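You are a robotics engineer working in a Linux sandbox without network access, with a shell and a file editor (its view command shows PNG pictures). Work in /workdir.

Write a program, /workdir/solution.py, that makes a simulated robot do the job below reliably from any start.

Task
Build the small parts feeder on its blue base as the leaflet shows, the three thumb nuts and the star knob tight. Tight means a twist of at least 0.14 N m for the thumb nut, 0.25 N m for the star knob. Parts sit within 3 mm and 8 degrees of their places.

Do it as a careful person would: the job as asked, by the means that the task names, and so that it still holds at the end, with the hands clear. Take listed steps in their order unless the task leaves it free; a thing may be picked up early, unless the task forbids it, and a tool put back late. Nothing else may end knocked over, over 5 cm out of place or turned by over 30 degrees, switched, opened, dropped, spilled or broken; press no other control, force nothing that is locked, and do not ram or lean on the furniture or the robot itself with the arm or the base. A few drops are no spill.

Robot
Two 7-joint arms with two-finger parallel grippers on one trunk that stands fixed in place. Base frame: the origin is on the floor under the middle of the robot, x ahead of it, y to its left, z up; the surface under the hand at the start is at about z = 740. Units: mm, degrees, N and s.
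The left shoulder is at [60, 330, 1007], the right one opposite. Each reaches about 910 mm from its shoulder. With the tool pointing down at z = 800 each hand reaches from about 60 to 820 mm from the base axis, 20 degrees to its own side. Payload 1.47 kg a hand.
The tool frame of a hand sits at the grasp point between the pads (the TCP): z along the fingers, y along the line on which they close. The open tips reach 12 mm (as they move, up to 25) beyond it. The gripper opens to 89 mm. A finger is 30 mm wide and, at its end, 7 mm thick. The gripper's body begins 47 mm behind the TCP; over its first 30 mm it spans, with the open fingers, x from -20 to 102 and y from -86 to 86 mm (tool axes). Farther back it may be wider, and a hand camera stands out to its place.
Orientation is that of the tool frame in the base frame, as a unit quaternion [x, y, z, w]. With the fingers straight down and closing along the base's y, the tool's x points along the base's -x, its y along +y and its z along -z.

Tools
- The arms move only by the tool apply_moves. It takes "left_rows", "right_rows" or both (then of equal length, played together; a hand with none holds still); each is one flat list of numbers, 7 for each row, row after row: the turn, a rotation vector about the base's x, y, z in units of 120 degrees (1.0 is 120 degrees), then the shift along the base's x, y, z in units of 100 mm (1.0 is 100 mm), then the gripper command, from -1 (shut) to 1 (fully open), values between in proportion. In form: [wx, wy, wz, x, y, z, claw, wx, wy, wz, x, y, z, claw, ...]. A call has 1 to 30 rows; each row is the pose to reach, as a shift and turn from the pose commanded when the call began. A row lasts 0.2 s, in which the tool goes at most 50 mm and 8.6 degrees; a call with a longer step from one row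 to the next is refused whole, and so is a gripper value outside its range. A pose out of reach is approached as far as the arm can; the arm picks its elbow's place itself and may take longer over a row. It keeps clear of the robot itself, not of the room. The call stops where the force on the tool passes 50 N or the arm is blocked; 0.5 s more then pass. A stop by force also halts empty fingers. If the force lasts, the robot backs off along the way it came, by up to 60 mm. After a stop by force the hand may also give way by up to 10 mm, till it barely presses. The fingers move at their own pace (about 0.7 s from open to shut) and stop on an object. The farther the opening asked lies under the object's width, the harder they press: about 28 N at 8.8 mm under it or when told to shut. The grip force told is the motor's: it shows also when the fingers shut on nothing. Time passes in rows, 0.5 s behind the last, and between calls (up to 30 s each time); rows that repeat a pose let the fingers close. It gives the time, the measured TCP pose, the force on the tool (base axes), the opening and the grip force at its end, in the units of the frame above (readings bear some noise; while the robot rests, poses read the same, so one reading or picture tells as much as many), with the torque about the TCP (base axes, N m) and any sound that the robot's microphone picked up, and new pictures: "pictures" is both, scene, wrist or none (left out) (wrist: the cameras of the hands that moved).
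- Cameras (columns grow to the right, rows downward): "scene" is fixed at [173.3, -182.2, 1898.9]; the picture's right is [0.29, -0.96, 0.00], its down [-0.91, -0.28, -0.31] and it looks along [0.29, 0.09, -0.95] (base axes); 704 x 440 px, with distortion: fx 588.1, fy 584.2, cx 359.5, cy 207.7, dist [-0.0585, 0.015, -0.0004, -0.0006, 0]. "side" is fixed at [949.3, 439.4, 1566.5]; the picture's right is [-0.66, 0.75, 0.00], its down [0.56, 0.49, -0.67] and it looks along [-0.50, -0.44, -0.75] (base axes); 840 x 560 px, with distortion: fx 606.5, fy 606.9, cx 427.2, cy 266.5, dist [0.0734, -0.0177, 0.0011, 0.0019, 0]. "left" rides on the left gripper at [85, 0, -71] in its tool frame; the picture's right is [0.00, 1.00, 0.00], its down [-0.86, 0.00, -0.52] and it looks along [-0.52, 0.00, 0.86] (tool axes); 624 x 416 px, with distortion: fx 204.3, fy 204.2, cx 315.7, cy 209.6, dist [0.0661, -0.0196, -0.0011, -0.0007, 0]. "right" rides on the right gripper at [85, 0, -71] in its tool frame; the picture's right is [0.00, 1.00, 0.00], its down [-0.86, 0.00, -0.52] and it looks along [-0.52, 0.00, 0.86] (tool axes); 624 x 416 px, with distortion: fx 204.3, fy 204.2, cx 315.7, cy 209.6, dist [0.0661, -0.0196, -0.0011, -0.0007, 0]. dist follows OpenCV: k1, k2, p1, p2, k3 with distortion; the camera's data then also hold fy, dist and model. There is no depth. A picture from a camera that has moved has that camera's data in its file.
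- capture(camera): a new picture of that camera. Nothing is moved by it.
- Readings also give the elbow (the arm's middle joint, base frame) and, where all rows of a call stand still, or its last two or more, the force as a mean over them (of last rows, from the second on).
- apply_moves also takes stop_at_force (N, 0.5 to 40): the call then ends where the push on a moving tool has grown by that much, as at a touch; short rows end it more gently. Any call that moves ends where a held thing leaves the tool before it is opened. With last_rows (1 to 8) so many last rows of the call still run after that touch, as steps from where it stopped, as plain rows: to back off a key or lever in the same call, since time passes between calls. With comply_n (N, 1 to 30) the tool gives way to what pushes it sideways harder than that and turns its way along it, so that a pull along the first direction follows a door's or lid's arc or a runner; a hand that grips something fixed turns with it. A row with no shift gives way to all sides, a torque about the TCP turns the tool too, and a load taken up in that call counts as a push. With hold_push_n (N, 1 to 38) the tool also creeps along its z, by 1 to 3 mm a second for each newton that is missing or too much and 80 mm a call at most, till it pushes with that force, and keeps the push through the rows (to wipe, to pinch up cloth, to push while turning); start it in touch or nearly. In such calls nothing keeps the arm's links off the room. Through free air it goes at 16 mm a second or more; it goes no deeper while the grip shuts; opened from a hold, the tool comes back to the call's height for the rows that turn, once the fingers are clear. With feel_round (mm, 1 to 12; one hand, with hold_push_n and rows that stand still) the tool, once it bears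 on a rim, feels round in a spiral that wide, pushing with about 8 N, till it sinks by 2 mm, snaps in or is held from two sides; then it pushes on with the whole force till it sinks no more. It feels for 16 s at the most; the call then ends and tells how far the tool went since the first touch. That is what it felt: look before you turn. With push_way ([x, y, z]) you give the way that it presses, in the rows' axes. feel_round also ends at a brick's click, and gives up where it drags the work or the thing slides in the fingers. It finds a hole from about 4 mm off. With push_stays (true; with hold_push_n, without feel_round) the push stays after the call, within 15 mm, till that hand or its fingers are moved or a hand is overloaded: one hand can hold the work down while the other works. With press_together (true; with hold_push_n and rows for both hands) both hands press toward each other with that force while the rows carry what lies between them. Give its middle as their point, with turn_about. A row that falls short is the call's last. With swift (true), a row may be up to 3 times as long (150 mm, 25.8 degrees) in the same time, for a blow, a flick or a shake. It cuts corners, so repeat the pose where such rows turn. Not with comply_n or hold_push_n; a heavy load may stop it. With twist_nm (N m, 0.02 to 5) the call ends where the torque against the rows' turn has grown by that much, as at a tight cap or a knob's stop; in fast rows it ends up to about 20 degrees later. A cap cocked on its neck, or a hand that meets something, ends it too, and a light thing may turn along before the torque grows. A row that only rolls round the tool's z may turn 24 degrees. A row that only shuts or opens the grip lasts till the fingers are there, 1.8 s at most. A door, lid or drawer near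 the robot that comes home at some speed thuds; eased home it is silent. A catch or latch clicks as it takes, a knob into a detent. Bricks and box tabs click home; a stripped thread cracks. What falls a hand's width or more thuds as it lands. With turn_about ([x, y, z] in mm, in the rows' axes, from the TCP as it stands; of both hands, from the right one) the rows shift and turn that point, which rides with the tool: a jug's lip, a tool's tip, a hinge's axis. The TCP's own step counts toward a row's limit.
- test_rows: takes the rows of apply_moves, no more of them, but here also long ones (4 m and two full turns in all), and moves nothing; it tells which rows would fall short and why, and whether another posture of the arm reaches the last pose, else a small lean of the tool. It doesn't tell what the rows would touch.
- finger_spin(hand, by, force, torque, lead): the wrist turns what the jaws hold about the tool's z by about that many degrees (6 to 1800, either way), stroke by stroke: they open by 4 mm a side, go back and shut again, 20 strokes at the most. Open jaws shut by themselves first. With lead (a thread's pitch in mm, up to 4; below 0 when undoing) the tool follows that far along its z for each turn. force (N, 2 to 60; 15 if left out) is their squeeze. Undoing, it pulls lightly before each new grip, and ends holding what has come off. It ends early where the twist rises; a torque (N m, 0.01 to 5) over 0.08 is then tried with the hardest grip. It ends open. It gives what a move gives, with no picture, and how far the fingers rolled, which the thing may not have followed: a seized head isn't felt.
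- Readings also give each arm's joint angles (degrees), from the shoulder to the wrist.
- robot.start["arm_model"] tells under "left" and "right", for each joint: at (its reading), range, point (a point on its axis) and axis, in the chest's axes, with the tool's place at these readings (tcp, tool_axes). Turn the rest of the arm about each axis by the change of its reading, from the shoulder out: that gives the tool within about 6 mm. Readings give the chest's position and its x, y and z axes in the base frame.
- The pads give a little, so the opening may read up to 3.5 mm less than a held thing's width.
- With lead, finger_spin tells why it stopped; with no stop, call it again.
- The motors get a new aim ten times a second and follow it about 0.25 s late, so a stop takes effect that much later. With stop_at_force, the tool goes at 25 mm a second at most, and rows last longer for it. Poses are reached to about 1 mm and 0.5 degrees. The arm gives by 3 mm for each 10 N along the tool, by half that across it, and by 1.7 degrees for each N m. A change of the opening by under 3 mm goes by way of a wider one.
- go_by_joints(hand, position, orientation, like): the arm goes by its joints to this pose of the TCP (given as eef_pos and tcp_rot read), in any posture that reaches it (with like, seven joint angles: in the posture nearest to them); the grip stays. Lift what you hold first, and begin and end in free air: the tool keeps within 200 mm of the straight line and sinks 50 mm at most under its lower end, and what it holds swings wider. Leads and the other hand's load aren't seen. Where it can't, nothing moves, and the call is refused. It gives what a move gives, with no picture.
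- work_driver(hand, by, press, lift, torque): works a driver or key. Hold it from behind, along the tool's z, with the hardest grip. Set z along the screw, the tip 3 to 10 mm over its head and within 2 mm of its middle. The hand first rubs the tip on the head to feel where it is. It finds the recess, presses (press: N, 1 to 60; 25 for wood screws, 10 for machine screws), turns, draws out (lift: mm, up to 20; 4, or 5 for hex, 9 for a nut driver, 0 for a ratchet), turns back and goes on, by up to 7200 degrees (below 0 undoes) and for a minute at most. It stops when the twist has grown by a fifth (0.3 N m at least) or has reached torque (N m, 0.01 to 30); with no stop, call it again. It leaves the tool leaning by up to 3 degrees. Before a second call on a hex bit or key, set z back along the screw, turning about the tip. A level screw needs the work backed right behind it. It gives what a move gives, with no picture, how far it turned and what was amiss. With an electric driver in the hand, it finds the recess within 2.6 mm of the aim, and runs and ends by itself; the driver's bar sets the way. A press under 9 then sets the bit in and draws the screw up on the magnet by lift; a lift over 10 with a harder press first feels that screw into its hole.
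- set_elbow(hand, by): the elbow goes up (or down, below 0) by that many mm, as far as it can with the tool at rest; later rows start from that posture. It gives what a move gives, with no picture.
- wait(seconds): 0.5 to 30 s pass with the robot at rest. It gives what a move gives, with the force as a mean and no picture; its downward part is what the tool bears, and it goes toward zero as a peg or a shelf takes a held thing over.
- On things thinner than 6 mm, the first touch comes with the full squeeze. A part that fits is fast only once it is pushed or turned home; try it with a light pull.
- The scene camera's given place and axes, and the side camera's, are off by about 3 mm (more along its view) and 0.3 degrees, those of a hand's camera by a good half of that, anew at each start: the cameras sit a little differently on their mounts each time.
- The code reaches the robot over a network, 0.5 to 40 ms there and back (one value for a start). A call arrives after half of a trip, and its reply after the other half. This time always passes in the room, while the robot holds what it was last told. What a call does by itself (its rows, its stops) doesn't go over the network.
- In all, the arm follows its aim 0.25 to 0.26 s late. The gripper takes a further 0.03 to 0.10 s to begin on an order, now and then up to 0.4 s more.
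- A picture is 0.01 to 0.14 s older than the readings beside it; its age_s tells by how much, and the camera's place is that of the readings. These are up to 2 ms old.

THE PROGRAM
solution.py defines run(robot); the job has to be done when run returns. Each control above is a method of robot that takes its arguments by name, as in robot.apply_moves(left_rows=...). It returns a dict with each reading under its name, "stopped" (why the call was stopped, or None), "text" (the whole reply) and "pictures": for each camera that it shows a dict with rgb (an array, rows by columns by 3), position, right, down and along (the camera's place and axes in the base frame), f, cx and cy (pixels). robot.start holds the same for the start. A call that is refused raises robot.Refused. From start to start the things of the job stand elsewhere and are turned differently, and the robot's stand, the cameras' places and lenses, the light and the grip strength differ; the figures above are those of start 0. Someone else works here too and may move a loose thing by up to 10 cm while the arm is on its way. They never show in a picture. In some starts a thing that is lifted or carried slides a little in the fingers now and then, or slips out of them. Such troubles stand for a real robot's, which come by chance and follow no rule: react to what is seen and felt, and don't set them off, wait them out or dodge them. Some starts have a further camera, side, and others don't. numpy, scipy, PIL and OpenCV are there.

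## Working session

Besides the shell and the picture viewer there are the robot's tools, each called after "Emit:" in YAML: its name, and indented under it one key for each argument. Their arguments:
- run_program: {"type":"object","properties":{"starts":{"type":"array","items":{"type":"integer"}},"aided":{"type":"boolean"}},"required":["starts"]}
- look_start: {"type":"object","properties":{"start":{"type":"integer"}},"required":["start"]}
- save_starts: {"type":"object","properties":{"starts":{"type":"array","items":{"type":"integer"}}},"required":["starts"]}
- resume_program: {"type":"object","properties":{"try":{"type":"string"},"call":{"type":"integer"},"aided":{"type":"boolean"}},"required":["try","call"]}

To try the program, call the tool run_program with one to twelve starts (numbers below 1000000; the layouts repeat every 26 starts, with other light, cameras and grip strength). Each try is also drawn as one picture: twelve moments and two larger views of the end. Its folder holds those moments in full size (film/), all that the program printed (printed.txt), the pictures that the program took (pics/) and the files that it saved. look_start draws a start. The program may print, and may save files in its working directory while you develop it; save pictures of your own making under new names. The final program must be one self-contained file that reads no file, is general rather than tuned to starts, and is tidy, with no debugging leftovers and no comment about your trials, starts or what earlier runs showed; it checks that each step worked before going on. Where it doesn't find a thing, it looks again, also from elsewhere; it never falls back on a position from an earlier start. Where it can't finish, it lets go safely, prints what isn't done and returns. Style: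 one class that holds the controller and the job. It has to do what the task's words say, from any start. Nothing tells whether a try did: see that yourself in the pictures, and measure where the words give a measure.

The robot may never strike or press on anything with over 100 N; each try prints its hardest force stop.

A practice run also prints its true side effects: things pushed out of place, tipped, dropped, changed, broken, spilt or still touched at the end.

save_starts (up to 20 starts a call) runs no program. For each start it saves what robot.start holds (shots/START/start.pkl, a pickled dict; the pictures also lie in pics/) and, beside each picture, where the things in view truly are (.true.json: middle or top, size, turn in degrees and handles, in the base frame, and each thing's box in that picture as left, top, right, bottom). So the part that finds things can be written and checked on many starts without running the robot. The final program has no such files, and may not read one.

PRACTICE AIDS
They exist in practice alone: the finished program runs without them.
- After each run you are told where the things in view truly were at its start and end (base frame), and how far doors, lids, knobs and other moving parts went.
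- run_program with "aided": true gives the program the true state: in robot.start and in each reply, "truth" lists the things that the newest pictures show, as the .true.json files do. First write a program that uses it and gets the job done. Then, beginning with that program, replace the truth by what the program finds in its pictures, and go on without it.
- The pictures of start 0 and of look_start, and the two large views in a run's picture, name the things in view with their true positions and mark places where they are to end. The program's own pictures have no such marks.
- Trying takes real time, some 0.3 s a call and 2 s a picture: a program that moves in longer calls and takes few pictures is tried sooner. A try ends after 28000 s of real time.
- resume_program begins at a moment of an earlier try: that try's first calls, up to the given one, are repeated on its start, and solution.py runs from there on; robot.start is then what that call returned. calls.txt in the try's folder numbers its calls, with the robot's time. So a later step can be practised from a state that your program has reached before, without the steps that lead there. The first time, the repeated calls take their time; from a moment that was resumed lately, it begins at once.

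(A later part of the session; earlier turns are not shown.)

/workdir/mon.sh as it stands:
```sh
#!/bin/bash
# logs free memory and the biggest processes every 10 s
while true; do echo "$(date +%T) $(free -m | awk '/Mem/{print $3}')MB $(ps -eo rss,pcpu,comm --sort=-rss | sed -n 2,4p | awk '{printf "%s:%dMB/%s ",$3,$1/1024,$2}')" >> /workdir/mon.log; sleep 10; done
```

```bash
cd /workdir; ls; ls runs; wc -l src/*.py; ps aux | grep -v grep | grep -E "mon.sh|python" | head
```

```text
ba0.py
boot.py
boot0.pkl
boot1.pkl
build.py
caltest.py
collect_main.py
dbg1.py
dev_tail.py
ds.py
ed.py
ev.py
fit0.py
fit1.py
fit2.pkl
fit2.py
fit3.py
fit4.pkl
fit4.py
fit5.pkl
fit5.py
fit6.py
geo.py
leaf.py
learn.py
lg.py
lib.py
lib0.py
mock.py
mon.log
mon.sh
mont.py
ortho.py
pics
plantest.py
resume.py
runs
shots
show1.py
solution.py
src
src_old1
src_old2
start0
t1.py
t2.py
t3.py
t4.py
t5.py
tr.py
tv.py
v
vdev.py
x1.py
003_start0
004_start0
005_start0
006_start26
006_start27
006_start28
006_start29
007_start31
007_start34
007_start36
007_start37
007_start40
007_start41
007_start42
007_start43
007_start44
007_start45
007_start49
007_start50
008_start0
008_start1
008_start12
008_start17
008_start4
008_start7
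009_start1
010_start1
011_start0
011_start12
011_start13
011_start14
011_start19
011_start2
011_start4
011_start7
  352 src/a_geometry.py
  141 src/b_arm.py
  165 src/c_camera.py
  281 src/d_search.py
  173 src/e_job.py
  176 src/m_motion.py
  200 src/n_look.py
  108 src/o_plan.py
  237 src/p_work.py
 1833 total
agent     5586  0.0  0.1   5392  4132 ?        S    00:21   0:01 /bin/bash ./mon.sh
```

```bash
cd /workdir; kill 5586; cat src/a_geometry.py
```

```text
"""Builds the small parts feeder with two arms.

Every part is a small solid model whose pose is found by matching its edges and colours in
several pictures. Grasps and paths are checked against those models, parts that lie wrongly
are stood up on a free spot first, and every step is looked at before the next one begins.
Units are mm, degrees and N; poses are 4 x 4 matrices in the base frame.
"""
import functools
import itertools
import re
from types import SimpleNamespace as Record

import cv2
import numpy as np
from numpy.linalg import inv as inverse
from scipy.spatial import cKDTree
from scipy.spatial.transform import Rotation

# ---------------------------------------------------------------- poses and solids


def turn(axis, degrees):
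    """Rotation matrices about x, y or z (0, 1, 2) for one angle or many."""
    angle = np.radians(degrees)
    i, j = (axis + 1) % 3, (axis + 2) % 3
    matrix = np.zeros(np.shape(angle) + (3, 3))
    matrix[..., axis, axis] = 1
    matrix[..., i, i] = matrix[..., j, j] = np.cos(angle)
    matrix[..., j, i] = np.sin(angle)
    matrix[..., i, j] = -np.sin(angle)
    return matrix


def frame(rotation, position):
    result = np.eye(4)
    result[:3, :3], result[:3, 3] = rotation, position
    return result


def pose(x=0, y=0, z=0, yaw=0, pitch=0, roll=0):
    return frame(turn(2, yaw) @ turn(1, pitch) @ turn(0, roll), (x, y, z))


def apply(a, points):
    return np.asarray(points, float) @ a[:3, :3].T + a[:3, 3]


def shifted(a, shift):
    return frame(a[:3, :3], a[:3, 3] + shift)


def raised(a, height):
    return shifted(a, (0, 0, height))


def twist(vector):
    """The pose given by a shift (mm) and a rotation vector (degrees)."""
    return frame(cv2.Rodrigues(np.radians(np.asarray(vector[3:], float)))[0], vector[:3])


def difference(a, b):
    """The shift and the rotation vector, in base axes, that take pose b to pose a."""
    spin = Rotation.from_matrix(a[:3, :3] @ b[:3, :3].T).as_rotvec(degrees=True)
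    return np.r_[a[:3, 3] - b[:3, 3], spin]


def dot(a, b):
    return np.einsum("...i,...i", a, b)


def norm(vectors):
    return np.sqrt(dot(vectors, vectors))


def unit(vectors):
    return vectors / (norm(vectors)[..., None] + 1e-12)


def wrap(degrees):
    return (degrees + 180) % 360 - 180


def bearing(vector):
    return np.degrees(np.arctan2(vector[1], vector[0]))


def angle_between(a, b):
    return np.degrees(np.arccos(np.clip(dot(unit(a), unit(b)), -1, 1)))


def lean(a):
    """How far the pose's z is from pointing up."""
    return np.degrees(np.arccos(np.clip(a[2, 2], -1, 1)))


def swing(a, b):
    """The shortest rotation that takes direction a to direction b."""
    return Rotation.align_vectors([b], [a])[0].as_matrix()


def solid(kind, size, material, place, drawn):
    return Record(kind=kind, size=np.array(size, float), material=material, place=place, back=inverse(place),
                  reach=norm(size if kind == "box" else size[1:3]) + 1, drawn=drawn)


def moved(solids, place):
    return [solid(s.kind, s.size, s.material, place @ s.place, s.drawn) for s in solids]


def box(x, y, z, material, place=pose(), drawn=True):
    """A box with the given spans; a single number stands for a span about zero."""
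    spans = np.array([(-s, s) if np.isscalar(s) else sorted(s) for s in (x, y, z)], float)
    return solid("box", np.diff(spans)[:, 0] / 2, material, place @ pose(*spans.mean(1)), drawn)


def ring(inner, outer, z, material, place=pose(), top=None, drawn=True):
    """A tube about z, or a cone if its outer radius at the top differs."""
    size = (inner, outer, (z[1] - z[0]) / 2, top or outer)
    return solid("ring", size, material, place @ pose(z=np.mean(z)), drawn)


def rectangle(x, y, z, place=pose()):
    return apply(place, [(-x, -y, z), (x, -y, z), (x, y, z), (-x, y, z), (-x, -y, z)])


def polygon(radius, z, corners=0, place=pose()):
    """A closed line round z: a regular polygon, or a circle if no corner count is given."""
    angle = np.linspace(0, 2 * np.pi, (corners or int(12 + radius)) + 1)
    return apply(place, np.c_[radius * np.sin(angle), radius * np.cos(angle), z + 0 * angle])


def distance(solids, points):
    """Signed distance from each point to the nearest of the solids."""
    nearest, points = np.full(len(points), np.inf), np.transpose(points)
    for s in solids:
        p = s.back[:3, :3] @ points + s.back[:3, 3:]
        if s.kind == "box":
            over = np.abs(p) - s.size[:, None]
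        else:
            inner, outer, half, top = s.size
            r = np.sqrt(p[0] ** 2 + p[1] ** 2)
            wall = r - outer - (top - outer) * np.clip(p[2] / half / 2 + 0.5, 0, 1)
            over = np.array([np.maximum(wall, inner - r) if inner else wall, np.abs(p[2]) - half])
        nearest = np.minimum(nearest, np.sqrt((np.maximum(over, 0) ** 2).sum(0)) + np.minimum(over.max(0), 0))
    return nearest


def near_line(solids, points, eye):
    """Those of the solids that come close to the lines from the points to an eye."""
    if len(solids) == 0 or len(points) == 0:
        return []
    middle = points.mean(0)
    centres = np.array([s.place[:3, 3] for s in solids]) - middle
    share = np.clip(centres @ (eye - middle) / norm(eye - middle) ** 2, 0, 1)
    room = norm(centres - np.outer(share, eye - middle)) - (1 - 0.8 * share) * norm(points - middle).max()
    return [s for s, left in zip(solids, room) if left < s.reach]


def hidden(solids, points, eye, shrink=0.25):
    """Which points the solids hide from the eye."""
    result, rays = np.zeros(len(points), bool), (points - eye).T + 1e-7
    for s in near_line(solids, points, eye):
        start, way = apply(s.back, eye)[:, None], s.back[:3, :3] @ rays
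        if s.kind == "box":
            middle, half = -start / way, (s.size[:, None] - shrink) / np.abs(way)
            result |= np.maximum((middle - half).max(0), 0) < np.minimum((middle + half).min(0), 1)
        else:
            inner, outer, half, top = s.size
            middle, half = -start[2] / way[2], (half - shrink) / np.abs(way[2])
            enter, leave = np.maximum(middle - half, 0), np.minimum(middle + half, 1)
            a, b, c = way[0] ** 2 + way[1] ** 2, start[:2, 0] @ way[:2], (start[:2] ** 2).sum()
            near, first, last = ((a * t + 2 * b) * t + c for t in (np.minimum(np.maximum(-b / a, enter), leave), enter, leave))
            result |= ((enter < leave) & (near < (min(outer, top) - shrink) ** 2)
                       & (np.maximum(first, last) > (inner + shrink) ** 2 * (inner > 0)))
    return result


def outline(s):
    """The edges of a solid as lines of points."""
    if s.kind == "ring":
        inner, outer, half, top = s.size
        circles = [(outer, -half), (top, half)] + [(inner, -half), (inner, half)] * int(inner > 0)
        return [polygon(r, z, place=s.place) for r, z in circles]
    x, y, z = s.size
    uprights = [apply(s.place, [(i, j, -z), (i, j, z)]) for i in (-x, x) for j in (-y, y)]
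    return [rectangle(x, y, -z, s.place), rectangle(x, y, z, s.place)] + uprights


def middles(low, high, step):
    """Evenly spread values between two bounds, about a step apart, and their true spacing."""
    count = max(1, round((high - low) / step))
    return low + (np.arange(count) + 0.5) * (high - low) / count, (high - low) / count


def skin(s, step):
    """Rows of point, outward normal and area that cover a solid's surface."""
    rows = []
    if s.kind == "box":
        for k, side in itertools.product(range(3), (-1, 1)):
            i, j = (k + 1) % 3, (k + 2) % 3
            (us, du), (vs, dv) = (middles(-s.size[n], s.size[n], step) for n in (i, j))
            face = np.zeros((len(us) * len(vs), 7))
            face[:, [i, j]] = list(itertools.product(us, vs))
            face[:, k], face[:, 3 + k], face[:, 6] = side * s.size[k], side, du * dv
            rows.append(face)
    else:
        inner, outer, half, top = s.size
        profile = np.array([(inner, -half), (outer, -half), (top, half), (inner, half), (inner, -half)])
        for a, b in zip(profile[:4 if inner else 3], profile[1:]):
            along = unit(b - a)
            lengths, width = middles(0, norm(b - a), step)
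            for r, z in a + lengths[:, None] * along:
                angle, arc = middles(0, 2 * np.pi, min(step / r, 1))
                c, n, one = np.cos(angle), np.sin(angle), np.ones(len(angle))
                rows.append(np.c_[r * c, r * n, z * one, along[1] * c, along[1] * n,
                                  -along[0] * one, r * arc * width * one])
    rows = np.vstack(rows)
    return np.c_[apply(s.place, rows[:, :3]), rows[:, 3:6] @ s.place[:3, :3].T, rows[:, 6]]


def edge_rows(line, step, normal=(0, 0, 0), sideways=(0, 0, 0)):
    """Rows of point, direction and length along a line, and two vectors that tell when it is a silhouette."""
    rows = []
    for a, b in zip(line[:-1], line[1:]):
        lengths, length = middles(0, norm(b - a), step)
        rows += [(*(a + unit(b - a) * t), *unit(b - a), length, *normal, *sideways) for t in lengths]
    return rows


def flank_rows(s, step):
    """Edge rows for the lines along a ring's outer wall, any of which may become its silhouette."""
    _, outer, half, top = s.size
    rows, count = [], int(12 + outer)
    for yaw in np.arange(count) * 360 / count:
        place = s.place @ pose(yaw=yaw)
        normal = place[:3, :3] @ (1, 0, (outer - top) / (2 * half))
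        rows += edge_rows(apply(place, [(outer, 0, -half), (top, 0, half)]), step, normal,
                          place[:3, 1] * np.tan(np.pi / count))
    return rows


def shape(solids, lines=(), step=2.5, period=360, mark=None):
    """A model: its solids, points on its edges and on its surface, the angle about z after which
    it looks the same (None for fixtures, which face the robot), and the material by which it is spotted."""
    drawn = [s for s in solids if s.drawn]
    edges = [row for line in [*lines, *(line for s in drawn for line in outline(s))] for row in edge_rows(line, step)]
    edges = np.array(edges + [row for s in drawn if s.kind == "ring" for row in flank_rows(s, step)])
    edges = edges[distance(solids, edges[:, :3]) > -0.3]
    skins = [skin(s, step * 1.3) for s in solids]
    material = np.concatenate([[MATERIALS.index(s.material)] * len(rows) for s, rows in zip(solids, skins)])
    surface = np.c_[np.vstack(skins), material]
    surface = surface[distance(solids, surface[:, :3] + 0.3 * surface[:, 3:6]) > 0]
    corners = np.vstack([line for s in solids for line in outline(s)])
    centre = (corners.min(0) + corners.max(0)) / 2
    cloud = np.vstack([surface[:, :3], edges[norm(edges[:, 7:10]) == 0, :3], corners])
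    return Record(solids=solids, edges=edges, surface=surface, cloud=cloud, corners=corners, centre=centre,
                  radius=norm(corners - centre).max(), period=period, mark=mark, aspects=None)


def unhidden(model, rows, eye, blockers, place):
    """The rows of a model whose points an eye (in the model's frame) sees past the model and the blockers."""
    rows = rows[~hidden(model.solids, rows[:, :3], eye)]
    return rows[~hidden(blockers, apply(place, rows[:, :3]), apply(place, eye))]


def seen_edges(model, eye, blockers=(), place=pose()):
    edges, way = model.edges, eye - model.edges[:, :3]
    return unhidden(model, edges[np.abs(dot(way, edges[:, 7:10])) <= np.abs(dot(way, edges[:, 10:]))], eye, blockers, place)


def seen_surface(model, eye, blockers=(), place=pose()):
    surface = model.surface
    return unhidden(model, surface[dot(eye - surface[:, :3], surface[:, 3:6]) > 0], eye, blockers, place)


# ---------------------------------------------------------------- the parts

# Each material's mean colour features, the lower triangle of their spread, and its share of a picture.
COLOURS = {
    "teal": (-0.55, -0.78, 0.29, 0.26, 0.16, 0.18, -0.02, -0.023, 0.025, 5),
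    "yellow": (-0.17, 0.12, -0.75, 0.24, 0.04, 0.05, 0, -0.17, 0.15, 0.5),
    "black": (-1.25, -0.5, 0.16, 0.36, 0.12, 0.11, -0.01, -0.045, 0.04, 2),
    "copper": (-0.88, 0.43, -0.56, 0.2, 0, 0.1, 0.05, -0.16, 0.07, 0.5),
    "steel": (-0.13, -0.2, 0.16, 0.34, 0.125, 0.065, -0.012, -0.032, 0.027, 4),
    "olive": (-0.4, -0.16, -0.34, 0.29, 0.1, 0.04, -0.01, -0.013, 0.06, 0.5),
    "brass": (-0.22, 0.09, -0.31, 0.25, 0.02, 0.055, 0.035, -0.06, 0.055, 0.5),
    "pale": (-0.12, -0.125, 0.105, 0.22, 0.06, 0.032, 0, -0.011, 0.016, 12),
    "white": (0.28, -0.04, 0.11, 0.15, 0.015, 0.018, 0, -0.005, 0.016, 1),
    "paper": (0.15, -0.045, 0.105, 0.2, 0.04, 0.02, 0, -0.005, 0.017, 3),
    "green": (-0.46, -1.0, -0.27, 0.26, 0.08, 0.28, 0.02, 0.07, 0.045, 0.5),
    "blue": (-0.6, -0.88, 0.53, 0.27, 0.05, 0.28, 0, -0.08, 0.045, 0.5),
    "table": (-0.06, -0.025, 0, 0.22, 0.06, 0.022, 0, -0.003, 0.016, 40),
}
MATERIALS = list(COLOURS)
THIRDS = [pose(yaw=a) for a in (0, 120, 240)]
POCKETS = [third @ pose(y=54) for third in THIRDS]
STUD = pose(x=6.3)
LUGS = {name: pose(yaw=a) @ pose(x=94.5) for name, a in (("light gate", 305), ("air jet", 235), ("track wiper", 180))}
LEAVES = pose(x=-2.5, z=35, pitch=19.6)
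SHAPES = {
    "feeder base": shape(
        [ring(0, 86, (8.4, 23.5), "teal"), ring(0, 77.8, (23.5, 34), "teal"),
         box(19.5, (-92.7, -85), (8.4, 21.9), "yellow"), ring(0, 70, (0, 8.4), "black", drawn=False)],
        [rectangle(23.4, 19.5, 34)] + [rectangle(17.3, 12.3, 34, p) for p in POCKETS], step=5),
    "magnet coil": shape(
        [box(22, 18, (0, 11.8), "black"), box(17.2, 13.5, (11.8, 51.4), "copper"),
         box(19.2, 16, (51.4, 53), "black"), box(13.3, 10, (53, 66), "black")], step=3.5, period=180, mark="copper"),
    "spring pack": shape(
        [box(16.5, 11, (0, 17), "steel"), box((-3.5, 16.2), 11, (56.3, 70.3), "steel"),
         ring(0, 2.8, (70.3, 89), "steel", STUD), box((2, 3.6), 10.2, 25, "olive", LEAVES),
         box((-3.6, -2), 10.2, 25, "olive", LEAVES)], step=3.5, mark="olive"),
    "drive plate": shape(
        [ring(0, 71.8, (0, 6.4), "steel"), ring(0, 20.6, (6.4, 32), "steel"),
         ring(0, 12, (32, 36.5), "steel", drawn=False), ring(0, 4.7, (36.5, 75), "steel")],
        [polygon(14, 36.5, 6)] + [polygon(3.3, 6.4, place=p @ STUD) for p in POCKETS], step=5, period=120),
    "thumb nut": shape(
        [ring(3.1, 9.4, (3.3, 14.7), "brass"), ring(3.1, 5.7, (0, 3.3), "brass")], step=1.8, period=0, mark="brass"),
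    "drive cover": shape([ring(79.2, 82.2, (0, 87.8), "pale")], step=6, period=0),
    "feeder bowl": shape(
        [ring(78.2, 81.7, (0, 44), "steel", drawn=False), ring(13.5, 78.2, (0, 3.7), "steel", drawn=False),
         box((79, 113), (6, 25.8), (35.1, 43.5), "steel")]
        + [box((-14, 9.5), 9.2, (19.4, 22), "steel", lug) for lug in LUGS.values()]
        + [box(4.6, 4.6, (22, 36.5), "steel", lug) for lug in LUGS.values()]
        + [box((66, 78), 14, (0, 4 + (a - 50) / 11), "steel", pose(yaw=a), drawn=False) for a in range(60, 380, 20)],
        [polygon(78.2, 44), polygon(81.7, 44), polygon(81.7, 0), polygon(14.4, 3.7, 6)], step=5),
    "centre cone": shape(
        [ring(0, 27.1, (0, 9.5), "white"), ring(5.4, 27.1, (9.5, 18), "white", top=14.5)], step=3, period=0, mark="white"),
    "clamp washer": shape([ring(5.7, 13.9, (0, 3), "steel")], step=2, period=0),
    "star knob": shape(
        [ring(0, 9.6, (0, 17.3), "black"), ring(0, 15.5, (17.3, 29), "black", drawn=False)]
        + [ring(0, 6.8, (17.3, 29), "black", pose(yaw=a) @ pose(x=14)) for a in range(0, 360, 60)], period=60, mark="black"),
    "track wiper": shape(
        [box(9, 9, (0, 34), "green"), box((9, 27), 7, (26.3, 29), "steel"),
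         box((25.4, 27), 7, (10, 26.3), "steel")], [rectangle(5.2, 5.2, 0)], mark="green"),
    "air jet": shape(
        [box(9, 9, (0, 34), "blue"), ring(0, 1.5, (0, 14.5), "copper", pose(9, 0, 28.1, pitch=90)),
         ring(0, 1.5, (0, 8.5), "copper", pose(23, -0.4, 28.1, yaw=-75, pitch=137))], [rectangle(5.2, 5.2, 0)], mark="blue"),
    "light gate": shape(
        [box(9, 9, (0, 34), "yellow"), box((9, 34.2), 4.4, (26.2, 33), "yellow"),
         box((30.6, 34.2), 4.4, (15.3, 26.2), "yellow")], [rectangle(5.2, 5.2, 0)], mark="yellow"),
    "holders": shape(
        [box(40, (-40, 390), (0, 8), "pale"), box((74, 296.5), (-30, 45), (0, 8), "pale"),
         ring(0, 8, (8, 16), "pale", drawn=False), ring(0, 4.5, (16, 20), "pale", drawn=False)]
        + [box(x, y, (8, 13.5), "pale", pose(y=middle), drawn=False) for middle in (228, 290.5, 353)
           for x, y in (((-16.5, -12.5), 21.5), ((12.5, 16.5), 21.5), (12.5, (-21.5, -17.5)), (12.5, (17.5, 21.5)))]
        + [ring(0, 2.4, (8, 13), "pale", pose(y=y), drawn=False) for y in (56, 108, 160)]
        + [box(3.6, 3.6, (8, 15), "pale", pose(x=x), drawn=False) for x in (114, 184, 254)],
        step=6, period=None),
    "leaflet": shape(
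        [box((0, 2), 211, (0, 301), "paper", pose(z=6, pitch=30)), box((3, 170), 211, (0, 5), "paper", drawn=False)],
        step=12, period=None),
}
```

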